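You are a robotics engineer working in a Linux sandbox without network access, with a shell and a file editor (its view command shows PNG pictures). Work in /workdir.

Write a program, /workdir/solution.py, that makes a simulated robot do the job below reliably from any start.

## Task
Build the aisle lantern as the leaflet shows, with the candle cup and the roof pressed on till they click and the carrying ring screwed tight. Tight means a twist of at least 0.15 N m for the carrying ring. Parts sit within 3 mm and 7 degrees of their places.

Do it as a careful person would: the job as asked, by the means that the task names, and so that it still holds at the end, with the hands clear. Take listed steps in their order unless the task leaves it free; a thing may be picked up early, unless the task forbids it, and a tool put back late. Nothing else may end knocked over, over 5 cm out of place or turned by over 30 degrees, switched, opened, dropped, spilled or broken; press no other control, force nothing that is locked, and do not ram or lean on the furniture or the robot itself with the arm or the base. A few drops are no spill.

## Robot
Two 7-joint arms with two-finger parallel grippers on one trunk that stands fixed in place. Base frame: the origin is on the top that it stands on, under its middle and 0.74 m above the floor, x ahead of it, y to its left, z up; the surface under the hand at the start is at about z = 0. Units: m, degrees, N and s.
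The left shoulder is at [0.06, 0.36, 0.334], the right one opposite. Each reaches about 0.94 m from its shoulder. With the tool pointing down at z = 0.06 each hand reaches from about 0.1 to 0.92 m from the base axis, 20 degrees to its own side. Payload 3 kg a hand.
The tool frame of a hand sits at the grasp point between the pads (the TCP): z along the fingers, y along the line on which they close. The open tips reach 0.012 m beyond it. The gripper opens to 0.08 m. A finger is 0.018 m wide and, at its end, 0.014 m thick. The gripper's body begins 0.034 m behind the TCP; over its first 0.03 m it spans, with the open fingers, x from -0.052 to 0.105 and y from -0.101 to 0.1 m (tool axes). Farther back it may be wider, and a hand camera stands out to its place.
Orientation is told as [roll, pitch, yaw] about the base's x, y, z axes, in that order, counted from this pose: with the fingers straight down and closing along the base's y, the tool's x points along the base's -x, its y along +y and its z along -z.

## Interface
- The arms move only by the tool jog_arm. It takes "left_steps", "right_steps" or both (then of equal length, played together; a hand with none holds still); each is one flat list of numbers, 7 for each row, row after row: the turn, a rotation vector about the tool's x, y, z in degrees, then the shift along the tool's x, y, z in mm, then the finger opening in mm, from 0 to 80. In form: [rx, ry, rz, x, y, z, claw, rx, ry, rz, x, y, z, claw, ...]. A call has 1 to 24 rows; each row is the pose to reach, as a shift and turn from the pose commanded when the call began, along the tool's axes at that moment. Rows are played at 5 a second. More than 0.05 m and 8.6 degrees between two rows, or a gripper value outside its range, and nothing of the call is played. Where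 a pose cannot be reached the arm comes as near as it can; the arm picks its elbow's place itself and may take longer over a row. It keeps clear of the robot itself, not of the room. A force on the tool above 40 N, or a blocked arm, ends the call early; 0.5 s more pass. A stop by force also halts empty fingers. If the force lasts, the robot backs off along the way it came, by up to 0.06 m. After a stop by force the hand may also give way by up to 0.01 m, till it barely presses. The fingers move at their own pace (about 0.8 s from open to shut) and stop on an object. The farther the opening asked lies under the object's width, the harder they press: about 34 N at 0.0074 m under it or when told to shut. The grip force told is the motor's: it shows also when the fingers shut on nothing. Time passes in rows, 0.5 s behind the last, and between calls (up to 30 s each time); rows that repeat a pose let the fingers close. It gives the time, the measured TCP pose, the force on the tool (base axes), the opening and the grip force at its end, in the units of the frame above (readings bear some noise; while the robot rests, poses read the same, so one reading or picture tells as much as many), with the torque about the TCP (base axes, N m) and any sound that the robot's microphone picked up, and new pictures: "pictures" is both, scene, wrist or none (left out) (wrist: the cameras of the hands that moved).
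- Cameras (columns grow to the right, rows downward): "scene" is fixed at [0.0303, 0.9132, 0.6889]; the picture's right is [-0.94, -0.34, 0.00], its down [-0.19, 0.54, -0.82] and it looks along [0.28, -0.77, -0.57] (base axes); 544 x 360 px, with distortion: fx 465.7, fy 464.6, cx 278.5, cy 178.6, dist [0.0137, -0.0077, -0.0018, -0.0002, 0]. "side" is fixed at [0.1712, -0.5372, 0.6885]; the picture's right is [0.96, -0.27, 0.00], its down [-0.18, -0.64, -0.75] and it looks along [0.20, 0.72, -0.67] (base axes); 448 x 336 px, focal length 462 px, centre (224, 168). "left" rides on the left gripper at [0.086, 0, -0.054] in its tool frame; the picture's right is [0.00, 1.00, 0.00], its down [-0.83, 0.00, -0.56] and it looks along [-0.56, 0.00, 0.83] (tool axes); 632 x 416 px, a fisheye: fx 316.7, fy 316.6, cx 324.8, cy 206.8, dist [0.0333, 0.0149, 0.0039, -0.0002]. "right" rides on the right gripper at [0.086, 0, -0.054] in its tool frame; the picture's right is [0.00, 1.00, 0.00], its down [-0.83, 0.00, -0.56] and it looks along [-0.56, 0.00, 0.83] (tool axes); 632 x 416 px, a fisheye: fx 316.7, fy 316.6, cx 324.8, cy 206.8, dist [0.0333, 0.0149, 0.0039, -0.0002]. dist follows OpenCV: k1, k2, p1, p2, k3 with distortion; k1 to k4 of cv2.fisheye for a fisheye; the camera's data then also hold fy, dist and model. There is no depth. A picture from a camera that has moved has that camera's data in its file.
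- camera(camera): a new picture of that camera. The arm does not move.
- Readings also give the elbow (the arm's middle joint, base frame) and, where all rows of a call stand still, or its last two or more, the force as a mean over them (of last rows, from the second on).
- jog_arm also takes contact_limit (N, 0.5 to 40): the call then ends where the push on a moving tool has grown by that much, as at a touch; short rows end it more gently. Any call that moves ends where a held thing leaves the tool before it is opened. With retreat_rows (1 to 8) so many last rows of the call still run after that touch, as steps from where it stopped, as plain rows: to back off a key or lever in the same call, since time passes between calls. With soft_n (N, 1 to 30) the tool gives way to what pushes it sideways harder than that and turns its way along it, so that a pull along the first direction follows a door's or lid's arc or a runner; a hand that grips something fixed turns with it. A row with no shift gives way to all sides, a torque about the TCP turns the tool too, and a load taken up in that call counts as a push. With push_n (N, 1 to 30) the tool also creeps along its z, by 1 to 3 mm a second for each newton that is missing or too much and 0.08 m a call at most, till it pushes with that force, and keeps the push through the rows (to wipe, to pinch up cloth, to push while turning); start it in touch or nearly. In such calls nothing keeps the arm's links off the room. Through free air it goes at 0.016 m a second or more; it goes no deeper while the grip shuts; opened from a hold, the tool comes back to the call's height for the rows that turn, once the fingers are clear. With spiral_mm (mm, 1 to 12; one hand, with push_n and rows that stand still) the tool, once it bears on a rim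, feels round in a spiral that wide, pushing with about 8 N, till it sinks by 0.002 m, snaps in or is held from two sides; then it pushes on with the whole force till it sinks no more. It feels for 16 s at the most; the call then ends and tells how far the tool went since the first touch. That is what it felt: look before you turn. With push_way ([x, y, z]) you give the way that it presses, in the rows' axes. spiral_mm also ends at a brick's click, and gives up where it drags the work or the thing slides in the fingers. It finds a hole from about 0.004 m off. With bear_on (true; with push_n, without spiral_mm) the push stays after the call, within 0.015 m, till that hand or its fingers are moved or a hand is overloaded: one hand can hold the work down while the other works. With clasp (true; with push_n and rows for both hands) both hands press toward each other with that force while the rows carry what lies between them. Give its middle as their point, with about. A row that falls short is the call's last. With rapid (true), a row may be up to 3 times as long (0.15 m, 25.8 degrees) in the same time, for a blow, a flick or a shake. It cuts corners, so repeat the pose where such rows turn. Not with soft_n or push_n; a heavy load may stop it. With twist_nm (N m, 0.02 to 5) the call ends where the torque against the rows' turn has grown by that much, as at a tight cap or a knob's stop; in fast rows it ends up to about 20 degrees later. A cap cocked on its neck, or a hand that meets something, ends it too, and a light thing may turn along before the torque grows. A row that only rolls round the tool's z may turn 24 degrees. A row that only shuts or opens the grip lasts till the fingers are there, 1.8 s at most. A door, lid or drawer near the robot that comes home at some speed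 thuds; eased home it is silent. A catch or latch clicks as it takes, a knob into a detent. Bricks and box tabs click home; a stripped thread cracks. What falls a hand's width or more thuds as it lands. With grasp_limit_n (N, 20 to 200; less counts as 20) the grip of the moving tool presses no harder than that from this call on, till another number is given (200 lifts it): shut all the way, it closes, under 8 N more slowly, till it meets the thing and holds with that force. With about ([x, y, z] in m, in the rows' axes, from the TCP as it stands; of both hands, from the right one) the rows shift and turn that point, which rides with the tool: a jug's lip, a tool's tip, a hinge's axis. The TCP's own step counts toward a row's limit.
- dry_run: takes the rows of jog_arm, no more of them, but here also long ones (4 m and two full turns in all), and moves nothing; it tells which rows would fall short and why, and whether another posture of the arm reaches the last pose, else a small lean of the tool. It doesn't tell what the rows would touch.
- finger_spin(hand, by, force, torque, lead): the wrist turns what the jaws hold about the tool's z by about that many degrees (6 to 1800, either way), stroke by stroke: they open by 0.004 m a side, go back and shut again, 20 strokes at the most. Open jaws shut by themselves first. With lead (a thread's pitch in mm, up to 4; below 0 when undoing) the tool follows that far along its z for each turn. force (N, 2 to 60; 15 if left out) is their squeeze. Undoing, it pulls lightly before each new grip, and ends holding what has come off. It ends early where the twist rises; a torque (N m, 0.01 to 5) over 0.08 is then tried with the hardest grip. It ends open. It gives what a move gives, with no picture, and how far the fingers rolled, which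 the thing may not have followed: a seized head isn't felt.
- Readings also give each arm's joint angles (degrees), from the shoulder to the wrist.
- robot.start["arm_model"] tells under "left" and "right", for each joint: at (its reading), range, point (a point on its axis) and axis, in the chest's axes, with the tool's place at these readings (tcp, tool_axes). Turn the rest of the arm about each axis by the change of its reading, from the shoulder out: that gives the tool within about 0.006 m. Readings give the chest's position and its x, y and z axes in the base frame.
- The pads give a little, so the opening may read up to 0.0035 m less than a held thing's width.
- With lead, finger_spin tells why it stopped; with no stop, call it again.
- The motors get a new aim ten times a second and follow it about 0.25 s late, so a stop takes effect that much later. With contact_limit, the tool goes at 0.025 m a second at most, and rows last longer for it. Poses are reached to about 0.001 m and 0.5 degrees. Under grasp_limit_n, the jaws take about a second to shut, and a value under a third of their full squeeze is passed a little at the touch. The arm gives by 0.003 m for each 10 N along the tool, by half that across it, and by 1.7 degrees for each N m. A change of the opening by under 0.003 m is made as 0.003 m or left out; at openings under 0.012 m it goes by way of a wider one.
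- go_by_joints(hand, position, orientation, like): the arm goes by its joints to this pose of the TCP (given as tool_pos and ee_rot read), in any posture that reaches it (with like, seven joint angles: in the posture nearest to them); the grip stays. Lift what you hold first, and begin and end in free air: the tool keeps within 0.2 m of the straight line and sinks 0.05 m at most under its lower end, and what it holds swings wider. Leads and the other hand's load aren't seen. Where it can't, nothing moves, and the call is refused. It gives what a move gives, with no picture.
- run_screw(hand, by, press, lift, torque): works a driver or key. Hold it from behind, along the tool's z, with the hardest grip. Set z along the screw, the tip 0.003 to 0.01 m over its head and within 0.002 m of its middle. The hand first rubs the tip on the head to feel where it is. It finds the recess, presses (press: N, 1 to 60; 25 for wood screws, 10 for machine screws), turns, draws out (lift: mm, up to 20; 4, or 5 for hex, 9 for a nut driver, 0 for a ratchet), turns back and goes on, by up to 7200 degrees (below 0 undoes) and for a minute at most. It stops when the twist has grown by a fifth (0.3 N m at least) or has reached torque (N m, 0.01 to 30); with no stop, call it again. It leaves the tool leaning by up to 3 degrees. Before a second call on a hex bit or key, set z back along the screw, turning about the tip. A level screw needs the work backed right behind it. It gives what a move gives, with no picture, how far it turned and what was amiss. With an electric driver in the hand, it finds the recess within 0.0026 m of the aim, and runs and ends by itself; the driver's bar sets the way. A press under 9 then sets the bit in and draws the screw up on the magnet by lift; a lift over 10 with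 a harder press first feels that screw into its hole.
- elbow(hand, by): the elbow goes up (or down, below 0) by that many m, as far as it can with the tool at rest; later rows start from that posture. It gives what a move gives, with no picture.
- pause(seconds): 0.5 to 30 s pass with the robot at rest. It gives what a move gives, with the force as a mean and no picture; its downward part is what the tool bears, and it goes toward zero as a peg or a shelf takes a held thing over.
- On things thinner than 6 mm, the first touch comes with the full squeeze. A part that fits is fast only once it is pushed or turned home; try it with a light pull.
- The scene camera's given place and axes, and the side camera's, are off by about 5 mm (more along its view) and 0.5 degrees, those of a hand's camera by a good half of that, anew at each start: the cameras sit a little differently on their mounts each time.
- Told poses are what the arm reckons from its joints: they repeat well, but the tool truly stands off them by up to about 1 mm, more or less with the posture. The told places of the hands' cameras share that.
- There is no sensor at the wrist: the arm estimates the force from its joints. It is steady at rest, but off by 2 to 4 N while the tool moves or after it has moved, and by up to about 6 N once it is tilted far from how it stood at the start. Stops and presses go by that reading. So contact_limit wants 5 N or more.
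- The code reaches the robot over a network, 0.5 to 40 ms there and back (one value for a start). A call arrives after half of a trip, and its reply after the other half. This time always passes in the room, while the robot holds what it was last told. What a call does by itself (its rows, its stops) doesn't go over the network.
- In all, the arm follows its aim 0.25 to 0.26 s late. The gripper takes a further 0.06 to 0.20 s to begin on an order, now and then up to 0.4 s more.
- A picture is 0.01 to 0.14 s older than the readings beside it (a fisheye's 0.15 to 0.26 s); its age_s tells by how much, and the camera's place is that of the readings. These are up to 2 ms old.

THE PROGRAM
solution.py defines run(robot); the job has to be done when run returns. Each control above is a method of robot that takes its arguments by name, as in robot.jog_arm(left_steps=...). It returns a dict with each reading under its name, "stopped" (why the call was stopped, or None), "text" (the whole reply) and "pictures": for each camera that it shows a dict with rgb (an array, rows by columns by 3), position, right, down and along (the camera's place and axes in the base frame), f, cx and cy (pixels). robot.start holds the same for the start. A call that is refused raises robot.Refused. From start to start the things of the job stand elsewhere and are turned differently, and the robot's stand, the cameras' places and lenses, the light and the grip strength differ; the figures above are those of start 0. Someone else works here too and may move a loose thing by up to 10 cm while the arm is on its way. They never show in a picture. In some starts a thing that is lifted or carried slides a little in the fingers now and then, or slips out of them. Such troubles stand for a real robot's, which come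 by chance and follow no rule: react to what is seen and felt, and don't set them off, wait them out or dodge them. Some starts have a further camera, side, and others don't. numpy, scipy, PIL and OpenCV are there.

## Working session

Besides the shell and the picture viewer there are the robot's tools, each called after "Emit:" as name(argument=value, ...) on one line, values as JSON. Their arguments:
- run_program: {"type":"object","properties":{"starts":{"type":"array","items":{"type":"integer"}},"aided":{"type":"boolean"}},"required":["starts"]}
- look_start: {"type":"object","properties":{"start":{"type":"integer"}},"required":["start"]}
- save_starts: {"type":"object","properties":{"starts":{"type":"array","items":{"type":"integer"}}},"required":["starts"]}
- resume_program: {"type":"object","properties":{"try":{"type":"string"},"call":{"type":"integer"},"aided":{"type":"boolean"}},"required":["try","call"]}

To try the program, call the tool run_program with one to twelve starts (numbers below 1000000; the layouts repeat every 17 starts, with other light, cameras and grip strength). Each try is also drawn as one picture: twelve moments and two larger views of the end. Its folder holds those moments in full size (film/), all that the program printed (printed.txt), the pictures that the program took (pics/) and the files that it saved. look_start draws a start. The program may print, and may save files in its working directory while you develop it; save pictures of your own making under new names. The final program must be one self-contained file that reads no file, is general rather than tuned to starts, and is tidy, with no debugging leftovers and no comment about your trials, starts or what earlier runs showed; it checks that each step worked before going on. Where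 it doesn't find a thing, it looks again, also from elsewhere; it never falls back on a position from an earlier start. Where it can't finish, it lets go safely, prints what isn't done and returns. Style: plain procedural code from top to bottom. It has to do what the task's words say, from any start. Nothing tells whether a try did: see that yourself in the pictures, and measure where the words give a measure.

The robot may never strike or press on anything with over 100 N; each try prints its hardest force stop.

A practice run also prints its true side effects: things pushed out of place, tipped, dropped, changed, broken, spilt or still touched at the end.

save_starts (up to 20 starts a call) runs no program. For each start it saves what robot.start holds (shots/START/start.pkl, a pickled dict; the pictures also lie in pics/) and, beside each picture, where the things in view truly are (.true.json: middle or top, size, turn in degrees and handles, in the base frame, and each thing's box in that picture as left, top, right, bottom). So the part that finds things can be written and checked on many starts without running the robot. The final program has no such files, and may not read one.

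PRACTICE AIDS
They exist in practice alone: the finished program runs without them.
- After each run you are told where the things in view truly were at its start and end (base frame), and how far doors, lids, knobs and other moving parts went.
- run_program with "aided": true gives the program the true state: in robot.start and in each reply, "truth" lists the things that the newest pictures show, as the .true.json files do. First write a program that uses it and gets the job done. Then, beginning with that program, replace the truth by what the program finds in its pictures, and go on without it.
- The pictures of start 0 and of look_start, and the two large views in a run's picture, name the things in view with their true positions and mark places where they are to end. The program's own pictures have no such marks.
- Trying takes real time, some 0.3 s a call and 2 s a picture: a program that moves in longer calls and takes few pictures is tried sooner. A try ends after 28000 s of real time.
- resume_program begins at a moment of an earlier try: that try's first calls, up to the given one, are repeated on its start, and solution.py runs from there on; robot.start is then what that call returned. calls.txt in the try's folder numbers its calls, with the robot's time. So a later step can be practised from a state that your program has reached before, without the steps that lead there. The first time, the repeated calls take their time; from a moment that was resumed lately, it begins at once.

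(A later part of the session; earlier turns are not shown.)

Emit:
run_program(starts=[159,160,161,162,163,164,165,166,167,168,169,170])

```text
start 159: the program ran to its end; ended at 739 s after 420 calls; force stops 0; side effects: none; picture: runs/045_start159/film.png
truly, at the start (base frame, m): lantern frame middle [0.139, 0.192, 0.072], turned -82.0 degrees; votive candle middle [0.162, 0.487, 0.026], turned -156.0 degrees; lantern pane middle [0.318, 0.088, 0.07], turned -2.0 degrees; lantern pane middle [0.316, 0.044, 0.07], turned -2.0 degrees; lantern pane middle [0.314, -0.007, 0.07], turned -2.0 degrees; lantern pane middle [0.313, -0.052, 0.07], turned -2.0 degrees; chimney hood middle [0.325, 0.181, 0.006], turned -46.0 degrees; candle cup middle [0.459, 0.058, 0.024], turned -173.0 degrees; lantern roof middle [0.378, 0.49, 0.046], turned -133.0 degrees; carrying ring middle [0.093, -0.1, 0.01], turned 137.0 degrees; leaflet middle [0.597, 0.477, 0.133], turned -93.0 degrees; pane block middle [0.315, 0.018, 0.016], turned -92.0 degrees
truly, at the end (base frame, m): lantern frame middle [0.181, 0.138, 0.072], turned -82.0 degrees; votive candle middle [0.18, 0.137, 0.077], turned 149.0 degrees; lantern pane middle [0.13, 0.131, 0.08], turned -82.0 degrees; lantern pane middle [0.175, 0.189, 0.08], turned 8.0 degrees; lantern pane middle [0.188, 0.087, 0.08], turned 8.0 degrees; lantern pane middle [0.232, 0.145, 0.08], turned 98.0 degrees; chimney hood middle [0.181, 0.139, 0.209], turned -98.0 degrees; candle cup middle [0.181, 0.138, 0.042], turned -165.0 degrees; lantern roof middle [0.181, 0.138, 0.181], turned -172.0 degrees; carrying ring middle [0.181, 0.138, 0.243], turned -15.0 degrees; pane block middle [0.315, 0.018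, 0.016], turned -92.0 degrees
The lantern is built.

start 160: the program ran to its end; ended at 555 s after 324 calls; force stops 0; side effects: none; picture: runs/045_start160/film.png
truly, at the start (base frame, m): lantern frame middle [0.412, 0.17, 0.072], turned 90.0 degrees; votive candle middle [0.406, 0.391, 0.026], turned -103.0 degrees; lantern pane middle [0.378, -0.005, 0.07], turned 4.0 degrees; lantern pane middle [0.381, -0.05, 0.07], turned 4.0 degrees; lantern pane middle [0.384, -0.101, 0.07], turned 4.0 degrees; lantern pane middle [0.387, -0.145, 0.07], turned 4.0 degrees; chimney hood middle [0.466, -0.244, 0.006], turned 63.0 degrees; candle cup middle [0.226, 0.107, 0.024], turned 136.0 degrees; lantern roof middle [0.267, 0.324, 0.046], turned -93.0 degrees; carrying ring middle [0.497, -0.023, 0.01], turned 74.0 degrees; leaflet middle [0.609, 0.511, 0.133], turned -78.0 degrees; pane block middle [0.383, -0.075, 0.016], turned -86.0 degrees
truly, at the end (base frame, m): lantern frame middle [0.411, 0.17, 0.072], turned 89.0 degrees; votive candle middle [0.411, 0.17, 0.077], turned 166.0 degrees; lantern pane middle [0.36, 0.171, 0.08], turned 89.0 degrees; lantern pane middle [0.412, 0.221, 0.08], turned -1.0 degrees; lantern pane middle [0.463, 0.169, 0.08], turned -91.0 degrees; lantern pane middle [0.41, 0.118, 0.08], turned -1.0 degrees; chimney hood middle [0.412, 0.169, 0.209], turned 107.0 degrees; candle cup middle [0.411, 0.17, 0.042], turned 150.0 degrees; lantern roof middle [0.411, 0.17, 0.181], turned -91.0 degrees; carrying ring middle [0.411, 0.17, 0.243], turned -176.0 degrees; pane block middle [0.383, -0.075, 0.016], turned -86.0 degrees
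The lantern is built.

start 161: the program ran to its end; ended at 589 s after 346 calls; force stops 0; side effects: none; picture: runs/045_start161/film.png
truly, at the start (base frame, m): lantern frame middle [0.288, 0.005, 0.072], turned -102.0 degrees; votive candle middle [0.503, 0.137, 0.026], turned -175.0 degrees; lantern pane middle [0.457, -0.048, 0.07], turned -2.0 degrees; lantern pane middle [0.455, -0.093, 0.07], turned -2.0 degrees; lantern pane middle [0.453, -0.144, 0.07], turned -2.0 degrees; lantern pane middle [0.451, -0.189, 0.07], turned -2.0 degrees; chimney hood middle [0.285, -0.227, 0.006], turned -51.0 degrees; candle cup middle [0.312, 0.38, 0.024], turned 56.0 degrees; lantern roof middle [0.369, 0.262, 0.046], turned -82.0 degrees; carrying ring middle [0.236, 0.163, 0.01], turned -176.0 degrees; leaflet middle [0.641, 0.372, 0.133], turned -89.0 degrees; pane block middle [0.454, -0.118, 0.016], turned -92.0 degrees
truly, at the end (base frame, m): lantern frame middle [0.288, 0.006, 0.072], turned -103.0 degrees; votive candle middle [0.288, 0.006, 0.077], turned 173.0 degrees; lantern pane middle [0.277, -0.045, 0.08], turned -13.0 degrees; lantern pane middle [0.299, 0.056, 0.08], turned -13.0 degrees; lantern pane middle [0.339, -0.006, 0.08], turned 77.0 degrees; lantern pane middle [0.238, 0.017, 0.08], turned 77.0 degrees; chimney hood middle [0.288, 0.005, 0.209], turned -79.0 degrees; candle cup middle [0.288, 0.006, 0.042], turned 43.0 degrees; lantern roof middle [0.288, 0.006, 0.181], turned -103.0 degrees; carrying ring middle [0.288, 0.006, 0.243], turned 141.0 degrees; pane block middle [0.454, -0.118, 0.016], turned -92.0 degrees
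The lantern is built.

start 162: the program ran to its end; ended at 626 s after 369 calls; force stops 0; side effects: none; picture: runs/045_start162/film.png
truly, at the start (base frame, m): lantern frame middle [0.402, 0.195, 0.072], turned 60.0 degrees; votive candle middle [0.236, 0.281, 0.026], turned -180.0 degrees; lantern pane middle [0.247, 0.019, 0.07], turned 27.0 degrees; lantern pane middle [0.267, -0.021, 0.07], turned 27.0 degrees; lantern pane middle [0.291, -0.066, 0.07], turned 27.0 degrees; lantern pane middle [0.311, -0.106, 0.07], turned 27.0 degrees; chimney hood middle [0.194, 0.135, 0.006], turned 5.0 degrees; candle cup middle [0.169, 0.266, 0.024], turned -135.0 degrees; lantern roof middle [0.282, 0.447, 0.046], turned 0.0 degrees; carrying ring middle [0.413, -0.015, 0.01], turned -127.0 degrees; leaflet middle [0.551, 0.544, 0.133], turned -88.0 degrees; pane block middle [0.279, -0.043, 0.016], turned -63.0 degrees
truly, at the end (base frame, m): lantern frame middle [0.403, 0.193, 0.072], turned 59.0 degrees; votive candle middle [0.403, 0.193, 0.077], turned 164.0 degrees; lantern pane middle [0.358, 0.22, 0.08], turned 59.0 degrees; lantern pane middle [0.377, 0.149, 0.08], turned -31.0 degrees; lantern pane middle [0.429, 0.238, 0.08], turned -31.0 degrees; lantern pane middle [0.447, 0.166, 0.08], turned 59.0 degrees; chimney hood middle [0.402, 0.194, 0.209], turned -17.0 degrees; candle cup middle [0.403, 0.193, 0.042], turned -46.0 degrees; lantern roof middle [0.403, 0.193, 0.181], turned 59.0 degrees; carrying ring middle [0.403, 0.193, 0.243], turned -172.0 degrees; pane block middle [0.279, -0.043, 0.016], turned -63.0 degrees
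The lantern is built.

start 163: the program ran to its end; ended at 717 s after 416 calls; force stops 0; side effects: none; picture: runs/045_start163/film.png
truly, at the start (base frame, m): lantern frame middle [0.139, 0.122, 0.072], turned -131.0 degrees; votive candle middle [0.333, 0.432, 0.026], turned 28.0 degrees; lantern pane middle [0.372, -0.009, 0.07], turned -79.0 degrees; lantern pane middle [0.328, -0.018, 0.07], turned -79.0 degrees; lantern pane middle [0.278, -0.028, 0.07], turned -79.0 degrees; lantern pane middle [0.234, -0.036, 0.07], turned -79.0 degrees; chimney hood middle [0.366, 0.212, 0.006], turned 146.0 degrees; candle cup middle [0.467, 0.13, 0.024], turned -72.0 degrees; lantern roof middle [0.518, 0.392, 0.046], turned 36.0 degrees; carrying ring middle [0.125, -0.054, 0.01], turned -115.0 degrees; leaflet middle [0.685, 0.092, 0.133], turned -134.0 degrees; pane block middle [0.303, -0.023, 0.016], turned -169.0 degrees
truly, at the end (base frame, m): lantern frame middle [0.214, 0.13, 0.072], turned -133.0 degrees; votive candle middle [0.214, 0.129, 0.077], turned 135.0 degrees; lantern pane middle [0.176, 0.165, 0.08], turned 47.0 degrees; lantern pane middle [0.179, 0.092, 0.08], turned -43.0 degrees; lantern pane middle [0.251, 0.094, 0.08], turned -133.0 degrees; lantern pane middle [0.25, 0.168, 0.08], turned -43.0 degrees; chimney hood middle [0.214, 0.129, 0.209], turned 88.0 degrees; candle cup middle [0.214, 0.13, 0.042], turned -11.0 degrees; lantern roof middle [0.214, 0.13, 0.181], turned 47.0 degrees; carrying ring middle [0.214, 0.13, 0.243], turned -44.0 degrees; pane block middle [0.303, -0.023, 0.016], turned -169.0 degrees
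The lantern is built.

start 164: the program ran to its end; ended at 704 s after 405 calls; force stops 0; side effects: none; picture: runs/045_start164/film.png
truly, at the start (base frame, m): lantern frame middle [0.215, 0.013, 0.072], turned 88.0 degrees; votive candle middle [0.402, 0.111, 0.026], turned -75.0 degrees; lantern pane middle [0.447, -0.031, 0.07], turned -2.0 degrees; lantern pane middle [0.445, -0.075, 0.07], turned -2.0 degrees; lantern pane middle [0.443, -0.127, 0.07], turned -2.0 degrees; lantern pane middle [0.441, -0.171, 0.07], turned -2.0 degrees; chimney hood middle [0.477, -0.264, 0.006], turned 172.0 degrees; candle cup middle [0.223, 0.193, 0.024], turned -180.0 degrees; lantern roof middle [0.375, 0.33, 0.046], turned 127.0 degrees; carrying ring middle [0.334, -0.077, 0.01], turned 26.0 degrees; leaflet middle [0.609, 0.356, 0.133], turned -87.0 degrees; pane block middle [0.444, -0.101, 0.016], turned -92.0 degrees
truly, at the end (base frame, m): lantern frame middle [0.212, 0.13, 0.072], turned 87.0 degrees; votive candle middle [0.212, 0.13, 0.077], turned -33.0 degrees; lantern pane middle [0.209, 0.079, 0.08], turned -3.0 degrees; lantern pane middle [0.263, 0.128, 0.08], turned 87.0 degrees; lantern pane middle [0.214, 0.182, 0.08], turned -3.0 degrees; lantern pane middle [0.16, 0.132, 0.08], turned 87.0 degrees; chimney hood middle [0.212, 0.131, 0.209], turned -145.0 degrees; candle cup middle [0.212, 0.13, 0.042], turned 162.0 degrees; lantern roof middle [0.212, 0.13, 0.181], turned 87.0 degrees; carrying ring middle [0.212, 0.13, 0.243], turned 35.0 degrees
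ring: the ring slipped out of the fingers
ring: the ring slipped out of the fingers
The lantern is built.

start 165: the program ran to its end; ended at 647 s after 374 calls; force stops 0; side effects: none; picture: runs/045_start165/film.png
truly, at the start (base frame, m): lantern frame middle [0.332, 0.133, 0.072], turned -9.0 degrees; votive candle middle [0.209, 0.204, 0.026], turned 94.0 degrees; lantern pane middle [0.305, 0.006, 0.07], turned -1.0 degrees; lantern pane middle [0.304, -0.038, 0.07], turned -1.0 degrees; lantern pane middle [0.303, -0.089, 0.07], turned -1.0 degrees; lantern pane middle [0.302, -0.134, 0.07], turned -1.0 degrees; chimney hood middle [0.48, 0.199, 0.006], turned -50.0 degrees; candle cup middle [0.214, 0.307, 0.024], turned 98.0 degrees; lantern roof middle [0.398, 0.35, 0.046], turned 145.0 degrees; carrying ring middle [0.145, 0.119, 0.01], turned 70.0 degrees; leaflet middle [0.651, 0.334, 0.133], turned -89.0 degrees; pane block middle [0.303, -0.064, 0.016], turned -91.0 degrees
truly, at the end (base frame, m): lantern frame middle [0.332, 0.133, 0.072], turned -9.0 degrees; votive candle middle [0.332, 0.132, 0.077], turned 39.0 degrees; lantern pane middle [0.281, 0.141, 0.08], turned 81.0 degrees; lantern pane middle [0.34, 0.184, 0.08], turned -9.0 degrees; lantern pane middle [0.324, 0.081, 0.08], turned -9.0 degrees; lantern pane middle [0.383, 0.124, 0.08], turned -99.0 degrees; chimney hood middle [0.331, 0.133, 0.209], turned -50.0 degrees; candle cup middle [0.332, 0.133, 0.042], turned 162.0 degrees; lantern roof middle [0.332, 0.133, 0.181], turned 170.0 degrees; carrying ring middle [0.332, 0.133, 0.243], turned -154.0 degrees; pane block middle [0.303, -0.064, 0.016], turned -91.0 degrees
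The lantern is built.

start 166: the program ran to its end; ended at 817 s after 475 calls; force stops 0; side effects: none; picture: runs/045_start166/film.png
truly, at the start (base frame, m): lantern frame middle [0.181, 0.104, 0.072], turned 61.0 degrees; votive candle middle [0.358, 0.43, 0.026], turned -78.0 degrees; lantern pane middle [0.344, -0.021, 0.07], turned 21.0 degrees; lantern pane middle [0.36, -0.063, 0.07], turned 21.0 degrees; lantern pane middle [0.379, -0.111, 0.07], turned 21.0 degrees; lantern pane middle [0.395, -0.152, 0.07], turned 21.0 degrees; chimney hood middle [0.346, 0.211, 0.006], turned -119.0 degrees; candle cup middle [0.45, 0.266, 0.024], turned 114.0 degrees; lantern roof middle [0.235, 0.466, 0.046], turned 10.0 degrees; carrying ring middle [0.224, -0.077, 0.01], turned -130.0 degrees; leaflet middle [0.611, 0.491, 0.133], turned -94.0 degrees; pane block middle [0.37, -0.087, 0.016], turned -69.0 degrees
truly, at the end (base frame, m): lantern frame middle [0.216, 0.126, 0.072], turned 61.0 degrees; votive candle middle [0.215, 0.126, 0.077], turned -52.0 degrees; lantern pane middle [0.171, 0.151, 0.08], turned 61.0 degrees; lantern pane middle [0.241, 0.171, 0.08], turned -29.0 degrees; lantern pane middle [0.19, 0.081, 0.08], turned 151.0 degrees; lantern pane middle [0.261, 0.102, 0.08], turned 61.0 degrees; chimney hood middle [0.216, 0.126, 0.209], turned -43.0 degrees; candle cup middle [0.216, 0.126, 0.042], turned 166.0 degrees; lantern roof middle [0.216, 0.126, 0.181], turned -29.0 degrees; carrying ring middle [0.216, 0.126, 0.243], turned -23.0 degrees; pane block middle [0.37, -0.087, 0.016], turned -69.0 degrees
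cup: the cup slipped out of the fingers
candle: the candle slipped out of the fingers
roof: the roof slipped out of the fingers
The lantern is built.

start 167: the program ran to its end; ended at 614 s after 356 calls; force stops 0; side effects: none; picture: runs/045_start167/film.png
truly, at the start (base frame, m): lantern frame middle [0.353, 0.166, 0.072], turned 40.0 degrees; votive candle middle [0.318, 0.339, 0.026], turned 69.0 degrees; lantern pane middle [0.233, 0.031, 0.07], turned -36.0 degrees; lantern pane middle [0.207, -0.005, 0.07], turned -36.0 degrees; lantern pane middle [0.176, -0.047, 0.07], turned -36.0 degrees; lantern pane middle [0.15, -0.082, 0.07], turned -36.0 degrees; chimney hood middle [0.426, -0.066, 0.006], turned -48.0 degrees; candle cup middle [0.504, 0.135, 0.024], turned 4.0 degrees; lantern roof middle [0.52, 0.347, 0.046], turned -15.0 degrees; carrying ring middle [0.136, 0.074, 0.01], turned 63.0 degrees; leaflet middle [0.701, 0.105, 0.133], turned -138.0 degrees
truly, at the end (base frame, m): lantern frame middle [0.353, 0.166, 0.072], turned 39.0 degrees; votive candle middle [0.353, 0.166, 0.077], turned 33.0 degrees; lantern pane middle [0.32, 0.207, 0.08], turned 40.0 degrees; lantern pane middle [0.394, 0.199, 0.08], turned -51.0 degrees; lantern pane middle [0.386, 0.126, 0.08], turned 39.0 degrees; lantern pane middle [0.313, 0.134, 0.08], turned -51.0 degrees; chimney hood middle [0.353, 0.167, 0.209], turned -54.0 degrees; candle cup middle [0.353, 0.166, 0.042], turned 87.0 degrees; lantern roof middle [0.353, 0.166, 0.181], turned -50.0 degrees; carrying ring middle [0.353, 0.166, 0.243], turned 166.0 degrees; pane block middle [0.191, -0.026, 0.016], turned -126.0 degrees; leaflet middle [0.701, 0.105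, 0.133], turned -138.0 degrees
The lantern is built.

start 168: the program ran to its end; ended at 629 s after 370 calls; force stops 0; side effects: none; picture: runs/045_start168/film.png
truly, at the start (base frame, m): lantern frame middle [0.228, 0.106, 0.072], turned -159.0 degrees; votive candle middle [0.159, 0.243, 0.026], turned -155.0 degrees; lantern pane middle [0.386, 0.097, 0.07], turned 2.0 degrees; lantern pane middle [0.388, 0.053, 0.07], turned 2.0 degrees; lantern pane middle [0.391, 0.001, 0.07], turned 2.0 degrees; lantern pane middle [0.393, -0.043, 0.07], turned 2.0 degrees; chimney hood middle [0.381, -0.217, 0.006], turned 179.0 degrees; candle cup middle [0.29, 0.31, 0.024], turned -50.0 degrees; lantern roof middle [0.26, 0.488, 0.046], turned 19.0 degrees; carrying ring middle [0.467, -0.16, 0.01], turned 95.0 degrees; leaflet middle [0.636, 0.463, 0.133], turned -87.0 degrees; pane block middle [0.389, 0.027, 0.016], turned -88.0 degrees
truly, at the end (base frame, m): lantern frame middle [0.227, 0.108, 0.072], turned -161.0 degrees; votive candle middle [0.228, 0.108, 0.077], turned -90.0 degrees; lantern pane middle [0.178, 0.091, 0.08], turned -71.0 degrees; lantern pane middle [0.276, 0.126, 0.08], turned -71.0 degrees; lantern pane middle [0.211, 0.157, 0.08], turned 19.0 degrees; lantern pane middle [0.244, 0.06, 0.08], turned 19.0 degrees; chimney hood middle [0.227, 0.108, 0.209], turned -131.0 degrees; candle cup middle [0.227, 0.108, 0.042], turned -16.0 degrees; lantern roof middle [0.227, 0.108, 0.181], turned -71.0 degrees; carrying ring middle [0.227, 0.108, 0.243], turned 173.0 degrees; pane block middle [0.389, 0.027, 0.016], turned -88.0 degrees
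The lantern is built.

start 169: the program ran to its end; ended at 833 s after 479 calls; force stops 0; side effects: none; picture: runs/045_start169/film.png
truly, at the start (base frame, m): lantern frame middle [0.188, 0.159, 0.072], turned -74.0 degrees; votive candle middle [0.355, 0.361, 0.026], turned 22.0 degrees; lantern pane middle [0.315, -0.085, 0.07], turned -61.0 degrees; lantern pane middle [0.276, -0.107, 0.07], turned -61.0 degrees; lantern pane middle [0.23, -0.131, 0.07], turned -61.0 degrees; lantern pane middle [0.191, -0.152, 0.07], turned -61.0 degrees; chimney hood middle [0.288, 0.319, 0.006], turned 94.0 degrees; candle cup middle [0.338, 0.115, 0.024], turned -36.0 degrees; lantern roof middle [0.552, 0.359, 0.046], turned -137.0 degrees; carrying ring middle [0.115, -0.038, 0.01], turned 179.0 degrees; leaflet middle [0.708, 0.212, 0.133], turned -135.0 degrees; pane block middle [0.253, -0.119, 0.016], turned -151.0 degrees
truly, at the end (base frame, m): lantern frame middle [0.274, 0.183, 0.072], turned -75.0 degrees; votive candle middle [0.274, 0.183, 0.077], turned 21.0 degrees; lantern pane middle [0.224, 0.171, 0.08], turned -75.0 degrees; lantern pane middle [0.261, 0.233, 0.08], turned 15.0 degrees; lantern pane middle [0.287, 0.133, 0.08], turned 14.0 degrees; lantern pane middle [0.324, 0.196, 0.08], turned -75.0 degrees; chimney hood middle [0.274, 0.184, 0.209], turned 32.0 degrees; candle cup middle [0.274, 0.183, 0.042], turned -21.0 degrees; lantern roof middle [0.274, 0.183, 0.181], turned -166.0 degrees; carrying ring middle [0.274, 0.183, 0.243], turned -131.0 degrees
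pane 1: the pane 1 slipped out of the fingers
The lantern is built.

start 170: the program ran to its end; ended at 660 s after 384 calls; force stops 0; side effects: none; picture: runs/045_start170/film.png
truly, at the start (base frame, m): lantern frame middle [0.179, 0.191, 0.072], turned -88.0 degrees; votive candle middle [0.295, 0.24, 0.026], turned 149.0 degrees; lantern pane middle [0.379, 0.02, 0.07], turned -6.0 degrees; lantern pane middle [0.374, -0.024, 0.07], turned -6.0 degrees; lantern pane middle [0.368, -0.075, 0.07], turned -6.0 degrees; lantern pane middle [0.363, -0.119, 0.07], turned -6.0 degrees; chimney hood middle [0.523, -0.002, 0.006], turned -123.0 degrees; candle cup middle [0.436, 0.133, 0.024], turned 61.0 degrees; lantern roof middle [0.338, 0.445, 0.046], turned -97.0 degrees; carrying ring middle [0.21, -0.006, 0.01], turned 56.0 degrees; leaflet middle [0.615, 0.392, 0.133], turned -86.0 degrees; pane block middle [0.371, -0.049, 0.016], turned -96.0 degrees
truly, at the end (base frame, m): lantern frame middle [0.215, 0.124, 0.072], turned -89.0 degrees; votive candle middle [0.215, 0.124, 0.077], turned 150.0 degrees; lantern pane middle [0.163, 0.123, 0.08], turned 91.0 degrees; lantern pane middle [0.267, 0.126, 0.08], turned 91.0 degrees; lantern pane middle [0.214, 0.176, 0.08], turned 1.0 degrees; lantern pane middle [0.216, 0.073, 0.08], turned 1.0 degrees; chimney hood middle [0.215, 0.124, 0.209], turned -100.0 degrees; candle cup middle [0.215, 0.124, 0.042], turned 122.0 degrees; lantern roof middle [0.215, 0.124, 0.181], turned 1.0 degrees; carrying ring middle [0.215, 0.124, 0.243], turned 155.0 degrees; pane block middle [0.371, -0.049, 0.016], turned -96.0 degrees
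The lantern is built.
```

```bash
cd /workdir; cp solution.py solution_run045.py.bak; ls runs/045_start164 runs/045_start164/film; tail -12 runs/045_start164/calls.txt | cut -c1-260; grep -c . runs/045_start164/calls.txt; grep -i "snap\|click\|pop\|thud\|crack" runs/045_start164/calls.txt | cut -c1-200 | head; ls runs/045_start164/pics | tail -4
```

```text
runs/045_start164:
calls.txt
film
film.png
pics
printed.txt
solution.py

runs/045_start164/film:
00_0s.png
01_24s.png
02_71s.png
03_98s.png
04_130s.png
05_166s.png
06_234s.png
07_290s.png
08_361s.png
09_451s.png
10_621s.png
11_704s.png
394 683.6 s jog_arm
395 689.4 s jog_arm
396 691.3 s jog_arm
397 693.6 s jog_arm
398 694.6 s pause
399 694.7 s camera
400 696.1 s jog_arm
401 697.4 s jog_arm
402 699.1 s jog_arm
403 700.8 s jog_arm
404 702.6 s jog_arm
405 704.3 s jog_arm
405
439_left.json
439_left.png
447_left.json
447_left.png
```

View /workdir/runs/045_start164/film.png

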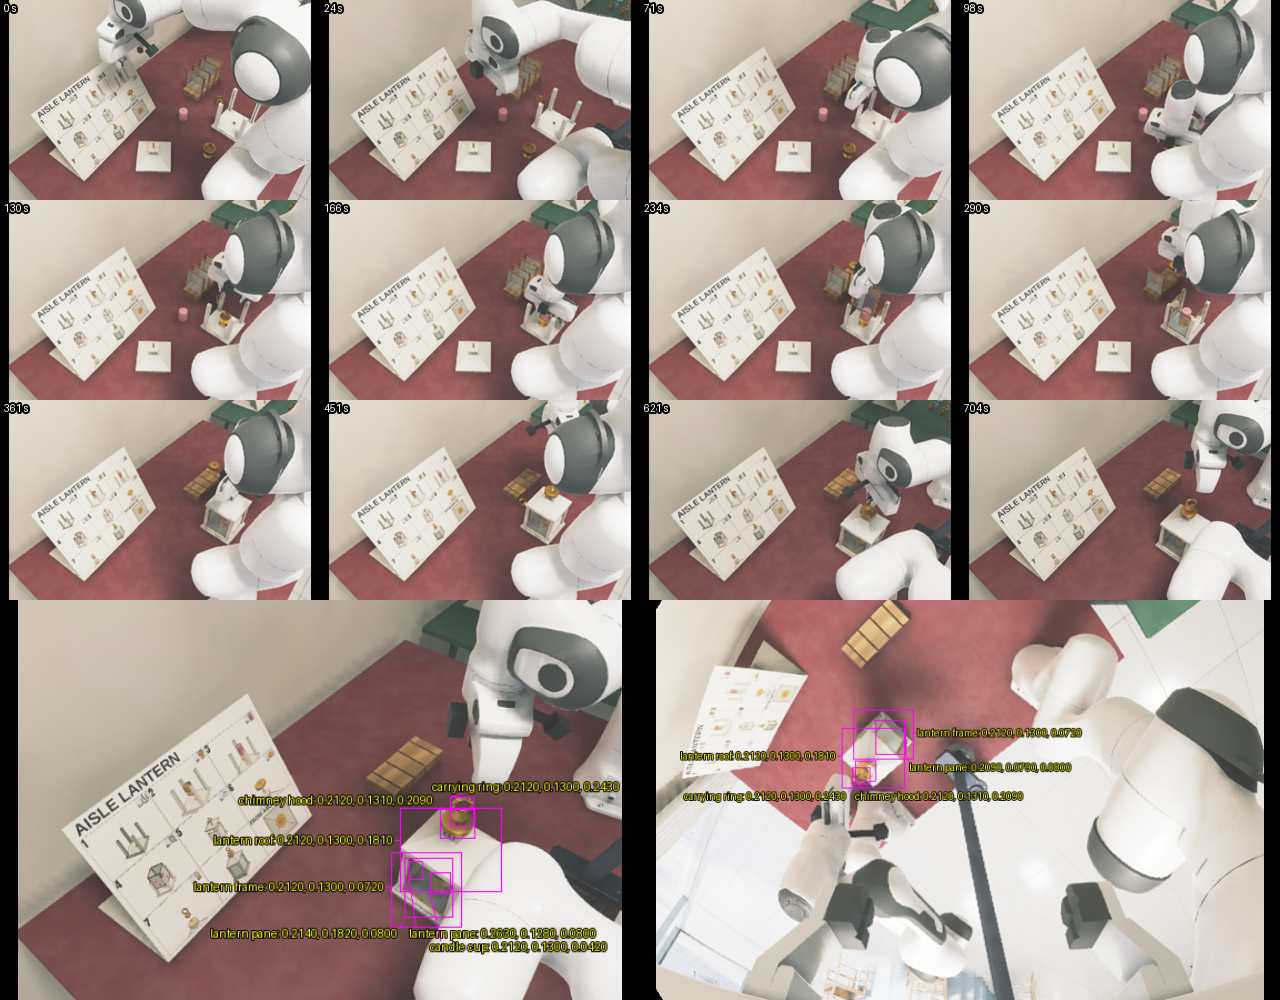

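```bash
cd /workdir; diff <(cat src_bak_1120/p*.py) solution.py && echo same; cat runs/04[24]_start*/trace.txt | grep -o "heard:[^']*" | sed 's/[0-9.]\+/N/g' | sort | uniq -c | sort -rn | head; for s in $(seq 147 158); do echo -n "$s: "; grep "heard" runs/044_start$s/trace.txt | sed 's/.*t[0-9]* \([a-z0-9 ]*\)\].*heard: *\([^'"'"']*\).*/\1=\2/' | cut -c1-40 | tr '\n' ';'; echo; done
```

```text
same
     47 heard: snap
      3 heard: thud
      3 heard: pop
147: cup=snap;roof=snap;ins ring=pop;screw=snap;
148: cup=snap;roof=snap;
149: cup=snap;roof=snap;
150: cup=snap;roof=snap;
151: cup=snap;roof=snap;
152: cup=snap;roof=snap;screw=pop;screw=snap;
153: cup=snap;roof=snap;
154: cup=snap;roof=snap;
155: cup=snap;roof=snap;hood=thud;
156: cup=snap;roof=snap;
157: cup=snap;roof=snap;
158: cup=snap;candle=thud;roof=snap;
```

View /workdir/start0/pics/000_side.png

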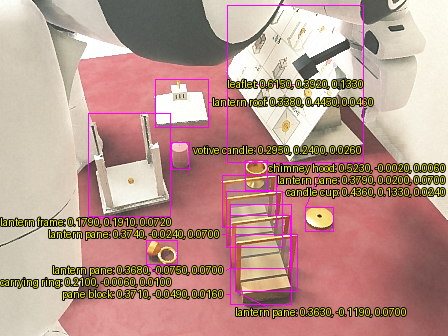

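```bash
cd /workdir; grep -l "heard: pop" runs/0[34]*_start*/trace.txt | tr '\n' ' '; echo; grep -h "heard: pop" runs/0[34]*_start*/trace.txt | cut -c1-100; cat dev/calls.py; grep -n -B12 -A8 "heard: pop" runs/044_start147/trace.txt | cut -c1-150;  grep -n -B6 -A8 "heard: pop" runs/044_start152/trace.txt | cut -c1-150
```

```text
runs/034_start104/trace.txt runs/042_start144/trace.txt runs/044_start147/trace.txt runs/044_start152/trace.txt 
  [316 t558 ins ring] ['heard: pop']
  [292 t501 ins ring] ['heard: pop']
  [352 t582 ins ring] ['heard: pop']
  [458 t794 screw] ['heard: pop']
import sys,pickle,numpy as np
S,C=pickle.load(open(f'/workdir/runs/{sys.argv[1]}/state.pkl','rb'))
a,b=int(sys.argv[2]),int(sys.argv[3]); full=len(sys.argv)>4
for i in range(a,min(b,len(C))+1):
    tag,n,k,r=C[i-1]
    if n in('camera',): continue
    h=k.get('hand') or ('left' if 'left_steps' in k else 'right' if 'right_steps' in k else None)
    if h is None: continue
    st=k.get(h+'_steps'); o={x:(np.round(y,2).tolist() if isinstance(y,list) else y) for x,y in k.items() if 'steps' not in x and x not in('hand','position','orientation','like')}
    print(i,tag,n[:3],h[0],f't{r["time_s"]:.1f}',(len(st)//7,np.round(st[-7:],1).tolist()) if st else '',o,r[h+'_tool_pos'],r[h+'_ee_rot'],'F',r[h+'_ft_force'],'T',r[h+'_ft_torque'],'w',r[h+'_grip_width'],[l[:60] for l in r['text'].split('\n') if l.startswith('heard')],(r['stopped'] or '')[:60])
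    if full: print(r['text'])
83-  #61 look r ring moved 1.1 
84-take ring right cost 3.1 lean 15 -> True 0.053 t 497.3
85-put down
86-  [posture off] left [54.  1.  1. 85.  1. 94. 78.] [-11.   0.  11.  -0.  -0.   0.   0.]
87-  #64 look l ring moved 10.8 
88-  #65 look l ring moved 0.6 
89-take ring left cost 0.1 lean 0 -> True 0.0254 t 538.8
90- ring seen [ 0.     0.001 -0.     0.037 -0.024 -0.161]
91- ring seen [ 0.     0.    -0.     0.016 -0.014  0.013]
92-handed over
93-  #68 look r roof moved 0.6  | ring 
94-  #69 look r roof moved 0.6  | ring 
95:  [352 t582 ins ring] ['heard: pop']
96- lower True 0.0001 False
97-  #70 look r roof moved 1.3  | ring 
98- stroke 0 0.0
99-  #71 look r roof moved 0.8 
100- pushed 28 False [-3.9, -10.0, 28.8]
101- stroke 180 -0.01
102-  #72 look r roof moved 0.3 
103- pushed 28 False [-4.5, -10.3, 29.0]
100-  #84 look l roof moved 1.4  | ring 
101-  #85 look l roof moved 0.6  | ring 
102- lower True 0.0002 False
103-  #86 look l roof moved 0.4  | ring 
104- stroke 0 0.01
105-  #87 look l roof moved 0.5 
106:  [458 t794 screw] ['heard: pop']
107- stroke 180 0.19
108-  #88 look l roof moved 1.2 
109- pushed 28 False [-0.9, 1.8, 27.6]
110- stroke 360 -0.02
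111-  #89 look l roof moved 0.5 
112- pushed 28 False [-3.9, 8.0, 27.7]
113- stroke 484 -0.08
114-  #90 look l roof moved 1.2 
```

```bash
cd /workdir/dev; python3 calls.py 044_start147 345 378 | cut -c1-230; grep -n -A22 "heard: pop" ../runs/044_start147/trace.txt | grep -v look | cut -c1-80
```

```text
347 ins ring jog r t577.1 (3, [-0.1, 0.1, -0.0, -0.8, -0.3, 65.7, 0.0]) {'contact_limit': 10} [0.2502, 0.0398, 0.2808] [0.1, 0.0, 27.3] F [0.9, -0.6, -0.7] T [0.02, 0.12, 0.1] w 0.0055 [] 
350 ins ring jog r t579.5 (2, [0.1, 0.2, 0.1, -0.0, 0.1, 4.5, 0.0]) {'contact_limit': 9} [0.2501, 0.0398, 0.2759] [0.1, 0.0, 27.3] F [0.7, -0.5, -0.4] T [0.05, -0.01, 0.18] w 0.0055 [] 
351 ins ring jog r t581.4 (7, [0.0, 0.0, 0.0, -0.0, -0.0, 8.0, 0.0]) {'contact_limit': 7} [0.2503, 0.04, 0.2679] [0.1, 0.0, 27.3] F [0.6, 0.8, -0.8] T [-0.19, -0.26, 0.1] w 0.0055 [] 
352 ins ring jog r t582.5 (2, [-0.0, 0.0, 0.0, -0.0, -0.0, 3.5, 0.0]) {'contact_limit': 7} [0.2498, 0.04, 0.2649] [0.1, -0.2, 27.3] F [0.2, 0.9, -1.0] T [-0.17, -0.34, 0.11] w 0.0055 ['heard: pop'] stopped in row 2 (right hand): t
355  jog r t585.3 (1, [0.0, 0.0, 0.0, 0.0, 0.0, 0.0, 60.0]) {} [0.2498, 0.0401, 0.2649] [0.1, -0.2, 27.3] F [0.6, 0.8, -0.4] T [-0.22, -0.26, 0.11] w 0.0605 [] 
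356 screw jog r t587.7 (9, [0.0, 0.0, -180.0, 0.0, 0.0, 0.0, 60.0]) {} [0.2493, 0.04, 0.2652] [-0.2, 0.1, -152.4] F [1.1, 0.2, -0.9] T [-0.02, -0.02, 0.01] w 0.0605 [] 
359 screw jog r t590.1 (2, [-0.1, -0.2, -0.1, 0.0, -0.3, -1.1, 60.0]) {'contact_limit': 8} [0.2495, 0.0399, 0.2663] [0.2, -0.3, -152.6] F [1.0, 0.5, -0.8] T [-0.09, 0.1, -0.03] w 0.0605 [] 
360 screw jog r t591.5 (1, [0.0, 0.0, 0.0, 0.0, 0.0, 0.0, 0.0]) {'grasp_limit_n': 200} [0.2495, 0.0398, 0.2663] [0.2, -0.3, -152.6] F [1.0, 0.0, -0.7] T [-0.11, 0.1, -0.01] w 0.0053 [] 
361 screw jog r t594.4 (12, [0.0, 0.0, 0.0, 0.0, 0.0, 0.0, 0.0]) {'push_n': 28, 'push_way': [0.01, -0.0, 1.0]} [0.2497, 0.0403, 0.2662] [-0.2, 0.0, -152.6] F [-3.9, -10.0, 28.8] T [-0.07, 0.13, 0.02] w 0.0053 [] 
362 screw jog r t595.3 (2, [-0.0, 0.0, 0.0, -0.0, -0.0, -7.7, 0.0]) {} [0.2497, 0.04, 0.2662] [-0.1, 0.1, -152.6] F [-1.4, -4.0, 10.2] T [0.05, 0.01, 0.03] w 0.0053 [] 
363 screw jog r t602.3 (24, [0.0, 0.0, 180.0, 0.0, 0.0, 1.5, 0.0]) {'twist_nm': 0.45} [0.2501, 0.0405, 0.2654] [0.1, -0.1, 27.5] F [-1.6, -4.7, 13.3] T [-0.07, 0.09, 0.08] w 0.0053 [] 
364 screw jog r t604.0 (1, [0.0, 0.0, 0.0, 0.0, 0.0, 0.0, 60.0]) {} [0.2499, 0.0403, 0.2653] [0.1, -0.1, 27.6] F [0.2, 0.4, -0.7] T [0.04, -0.02, 0.09] w 0.06 [] 
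365 screw jog r t606.4 (9, [0.0, 0.0, -180.0, 0.0, 0.0, 0.0, 60.0]) {} [0.2501, 0.0399, 0.2593] [0.0, -0.4, -152.3] F [1.6, -1.2, -0.5] T [0.1, 0.11, 0.26] w 0.06 [] 
368 screw jog r t608.9 (2, [0.0, 0.4, 0.2, 0.0, -0.6, -6.1, 60.0]) {'contact_limit': 8} [0.25, 0.0407, 0.2658] [0.0, 0.3, -152.5] F [0.9, -0.2, -0.5] T [-0.06, 0.16, 0.16] w 0.06 [] 
369 screw jog r t610.2 (1, [0.0, 0.0, 0.0, 0.0, 0.0, 0.0, 0.0]) {'grasp_limit_n': 200} [0.2499, 0.0406, 0.2657] [0.0, 0.3, -152.9] F [0.4, -1.1, -0.2] T [-0.05, 0.02, 0.13] w 0.0053 [] 
370 screw jog r t613.1 (12, [0.0, 0.0, 0.0, 0.0, 0.0, 0.0, 0.0]) {'push_n': 28, 'push_way': [-0.01, -0.0, 1.0]} [0.25, 0.0413, 0.2656] [-0.4, 0.7, -152.9] F [-4.5, -10.3, 29.0] T [-0.23, -0.09, 0.09] w 0.0053 [] 
371 screw jog r t614.1 (2, [0.0, 0.0, 0.0, 0.1, -0.1, -7.8, 0.0]) {} [0.2502, 0.0409, 0.2655] [-0.3, 0.7, -152.9] F [-2.8, -6.0, 10.7] T [-0.01, -0.2, 0.09] w 0.0053 [] 
372 screw jog r t619.5 (24, [0.0, 0.0, 180.0, 0.0, 0.0, 1.5, 0.0]) {'twist_nm': 0.45} [0.2497, 0.0406, 0.2649] [0.2, -0.5, 27.4] F [-3.4, -6.7, 13.2] T [0.14, -0.12, 0.06] w 0.0053 [] 
373 screw jog r t621.3 (1, [0.0, 0.0, 0.0, 0.0, 0.0, 0.0, 60.0]) {} [0.25, 0.0404, 0.2649] [0.2, -0.5, 27.3] F [0.6, -0.5, -0.6] T [0.06, -0.07, 0.09] w 0.0595 [] 
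374 screw jog r t623.6 (9, [0.0, 0.0, -180.0, 0.0, 0.0, 0.0, 60.0]) {} [0.2497, 0.041, 0.2593] [0.0, 0.1, -152.6] F [1.2, -0.3, -1.6] T [0.03, 0.09, 0.17] w 0.0595 [] 
377 screw jog r t626.1 (2, [-0.0, -0.1, 0.2, 0.2, 0.2, -5.5, 60.0]) {'contact_limit': 8} [0.2495, 0.0408, 0.2642] [0.0, 0.1, -152.8] F [0.4, -1.0, -2.5] T [0.17, -0.16, 0.05] w 0.0595 [] 
378 screw jog r t627.5 (1, [0.0, 0.0, 0.0, 0.0, 0.0, 0.0, 0.0]) {'grasp_limit_n': 200} [0.2496, 0.0406, 0.2641] [0.0, 0.1, -152.8] F [0.9, -2.4, -2.4] T [0.25, -0.18, 0.05] w 0.0055 [] 
95:  [352 t582 ins ring] ['heard: pop']
96- lower True 0.0001 False
98- stroke 0 0.0
100- pushed 28 False [-3.9, -10.0, 28.8]
101- stroke 180 -0.01
103- pushed 28 False [-4.5, -10.3, 29.0]
104- stroke 360 -0.03
106- pushed 28 False [-2.7, -11.6, 29.2]
107-  [381 t637 screw] ['heard: snap']
108- stroke 540 -0.06
110- stroke 720 -0.01
112- stroke 899 -0.02
114- stroke 1079 0.0
116-  [409 t686 screw] ['stopped in row 5 (right hand): the torque grew by the a
117- stroke 1109 0.59
```

```bash
cd /workdir/dev; python3 calls.py 044_start152 444 480 | cut -c1-230; grep -n -A22 "heard: pop" ../runs/044_start152/trace.txt | grep -v look | cut -c1-80
```

```text
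446 ins ring jog l t775.2 (2, [-0.0, 0.3, -0.2, 0.1, 0.2, 4.1, 0.0]) {'contact_limit': 9} [0.2108, 0.1301, 0.2767] [0.4, 0.7, -103.5] F [1.1, -0.9, 1.5] T [0.08, 0.33, 0.12] w 0.0053 [] 
447 ins ring jog l t776.9 (6, [-0.0, 0.0, 0.0, -0.1, -0.1, 8.0, 0.0]) {'contact_limit': 7} [0.2106, 0.131, 0.2682] [0.4, 0.7, -103.5] F [1.1, -1.5, 2.1] T [0.05, 0.2, 0.03] w 0.0053 [] 
448 ins ring jog l t777.8 (2, [0.0, -0.0, 0.0, -0.0, -0.0, 3.5, 0.0]) {'contact_limit': 7} [0.2107, 0.1317, 0.2656] [0.4, 0.6, -103.5] F [0.0, 2.1, 4.2] T [-0.12, 0.14, -0.02] w 0.0053 [] 
451  jog l t780.2 (2, [-0.0, 0.0, 0.0, 0.0, 0.0, -0.4, 0.0]) {} [0.2107, 0.1317, 0.2656] [0.4, 0.6, -103.5] F [0.0, 2.2, 4.4] T [-0.12, 0.14, -0.02] w 0.0053 [] 
452  jog l t781.9 (1, [0.0, 0.0, 0.0, 0.0, 0.0, 0.0, 60.0]) {} [0.2107, 0.1318, 0.2656] [0.4, 0.5, -103.5] F [1.2, -1.3, 2.5] T [-0.05, 0.13, -0.03] w 0.0598 [] 
453 screw jog l t784.4 (9, [0.0, 0.0, -180.0, 0.0, 0.0, 0.0, 60.0]) {} [0.2108, 0.1301, 0.2648] [-0.3, -0.8, 76.7] F [1.3, -1.5, 0.9] T [0.18, 0.21, -0.02] w 0.0598 [] 
456 screw jog l t786.8 (2, [-0.4, 0.5, -0.2, 0.7, -0.2, -0.4, 60.0]) {'contact_limit': 8} [0.2106, 0.1302, 0.2659] [-0.1, -0.1, 76.7] F [0.9, -0.6, 0.7] T [-0.13, 0.18, -0.07] w 0.0598 [] 
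457 screw jog l t788.1 (1, [0.0, 0.0, 0.0, 0.0, 0.0, 0.0, 0.0]) {'grasp_limit_n': 200} [0.2101, 0.1303, 0.2658] [0.0, -0.1, 76.7] F [-0.8, 2.6, 1.4] T [-0.18, 0.13, -0.16] w 0.0053 [] 
458 screw jog l t793.8 (24, [0.0, 0.0, 180.0, 0.0, 0.0, 1.5, 0.0]) {'twist_nm': 0.45} [0.211, 0.1298, 0.2664] [0.0, 0.0, -103.1] F [-0.6, 2.0, 5.8] T [0.06, 0.03, -0.04] w 0.0053 ['heard: pop'] 
459 screw jog l t796.0 (1, [0.0, 0.0, 0.0, 0.0, 0.0, 0.0, 60.0]) {} [0.2111, 0.1303, 0.2669] [-0.1, -0.2, -103.1] F [-0.3, -0.9, 0.6] T [-0.01, 0.02, -0.23] w 0.0595 [] 
460 screw jog l t798.2 (9, [0.0, 0.0, -180.0, 0.0, 0.0, 0.0, 60.0]) {} [0.2105, 0.129, 0.264] [0.2, -0.2, 77.1] F [0.9, -0.7, -0.1] T [-0.04, 0.3, -0.08] w 0.0595 [] 
463 screw jog l t800.6 (2, [0.2, 0.2, 0.2, -1.9, 0.9, -1.4, 60.0]) {'contact_limit': 8} [0.2098, 0.132, 0.2648] [-0.1, 0.3, 76.4] F [1.0, -1.2, -0.6] T [0.08, 0.21, -0.06] w 0.0595 [] 
464 screw jog l t802.0 (1, [0.0, 0.0, 0.0, 0.0, 0.0, 0.0, 0.0]) {'grasp_limit_n': 200} [0.2102, 0.1317, 0.2656] [0.0, 0.2, 76.4] F [1.8, -0.9, -0.1] T [-0.01, 0.29, 0.02] w 0.0056 [] 
465 screw jog l t804.9 (12, [0.0, 0.0, 0.0, 0.0, 0.0, 0.0, 0.0]) {'push_n': 28, 'push_way': [-0.0, -0.0, 1.0]} [0.2105, 0.1313, 0.2643] [-0.5, 0.3, 76.3] F [-0.9, 1.8, 27.6] T [-0.13, 0.23, -0.12] w 0.0056 [] 
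466 screw jog l t805.8 (2, [0.0, -0.0, 0.0, 0.0, -0.1, -7.4, 0.0]) {} [0.2105, 0.1313, 0.2643] [-0.3, 0.3, 76.4] F [1.2, -1.7, 7.9] T [-0.18, 0.21, -0.13] w 0.0056 [] 
467 screw jog l t811.1 (24, [0.0, 0.0, 180.0, 0.0, 0.0, 1.5, 0.0]) {'twist_nm': 0.45} [0.21, 0.1307, 0.2636] [0.5, -0.3, -103.5] F [1.1, -0.5, 10.1] T [-0.11, 0.23, -0.03] w 0.0056 [] 
468 screw jog l t813.0 (1, [0.0, 0.0, 0.0, 0.0, 0.0, 0.0, 60.0]) {} [0.2099, 0.1307, 0.2636] [0.4, -0.3, -103.4] F [1.8, -0.3, 0.5] T [-0.1, 0.23, -0.01] w 0.0598 [] 
471 screw jog l t815.3 (2, [0.4, 0.3, 0.0, 0.5, 0.1, -1.2, 60.0]) {'contact_limit': 8} [0.2102, 0.1323, 0.261] [-0.2, -0.1, -103.4] F [1.6, -0.7, 1.0] T [-0.01, 0.33, 0.02] w 0.0598 [] 
472 screw jog l t816.6 (1, [0.0, 0.0, 0.0, 0.0, 0.0, 0.0, 0.0]) {'grasp_limit_n': 200} [0.2102, 0.1323, 0.261] [-0.2, -0.1, -103.4] F [1.8, -0.8, 1.0] T [-0.04, 0.35, -0.01] w 0.0053 [] 
473 screw jog l t819.5 (12, [0.0, 0.0, 0.0, 0.0, 0.0, 0.0, 0.0]) {'push_n': 28, 'push_way': [0.0, 0.0, 1.0]} [0.2104, 0.132, 0.2609] [0.2, -0.3, -103.5] F [-3.9, 8.0, 27.7] T [-0.03, 0.3, 0.01] w 0.0053 [] 
474 screw jog l t820.5 (2, [-0.0, -0.0, 0.0, -0.0, 0.0, -7.4, 0.0]) {} [0.2103, 0.1321, 0.2609] [0.0, -0.2, -103.5] F [-0.4, 2.5, 9.0] T [-0.06, 0.26, 0.04] w 0.0053 [] 
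475 screw jog l t825.8 (24, [0.0, 0.0, 124.3, 0.0, 0.0, 1.5, 0.0]) {'twist_nm': 0.45} [0.2108, 0.1312, 0.2602] [0.1, 0.1, 132.4] F [-0.8, 0.4, 9.7] T [-0.08, 0.1, 0.06] w 0.0053 [] 
476 screw jog l t827.3 (1, [0.0, 0.0, 0.0, 0.0, 0.0, 0.0, 60.0]) {} [0.2107, 0.1312, 0.2599] [0.1, 0.0, 132.4] F [0.8, -0.6, -0.5] T [-0.03, 0.16, 0.14] w 0.0598 [] 
477 screw jog l t829.6 (9, [0.0, 0.0, -180.0, 0.0, 0.0, 0.0, 60.0]) {} [0.2101, 0.1319, 0.2564] [-0.1, 0.3, -47.6] F [1.1, -0.7, 0.9] T [0.01, 0.19, 0.0] w 0.0598 [] 
480 screw jog l t832.0 (2, [-0.1, -0.3, 0.2, -0.5, -0.1, -7.9, 60.0]) {'contact_limit': 8} [0.2107, 0.1321, 0.2646] [0.1, 0.0, -47.8] F [1.1, -0.6, -0.1] T [-0.05, 0.07, -0.08] w 0.0598 [] 
106:  [458 t794 screw] ['heard: pop']
107- stroke 180 0.19
109- pushed 28 False [-0.9, 1.8, 27.6]
110- stroke 360 -0.02
112- pushed 28 False [-3.9, 8.0, 27.7]
113- stroke 484 -0.08
115-  [482 t836 screw] ['heard: snap']
116- pushed 28 True [-2.6, 4.4, 26.6]
117- stroke 656 -0.08
119- stroke 835 -0.03
121- stroke 1015 0.06
123-  [505 t883 screw] ['stopped in row 13 (left hand): the torque grew by the a
124- stroke 1104 0.45
125-The lantern is built.
126-END calls 508 pics 94 sim 888.7 real 1528 cpu 93
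```

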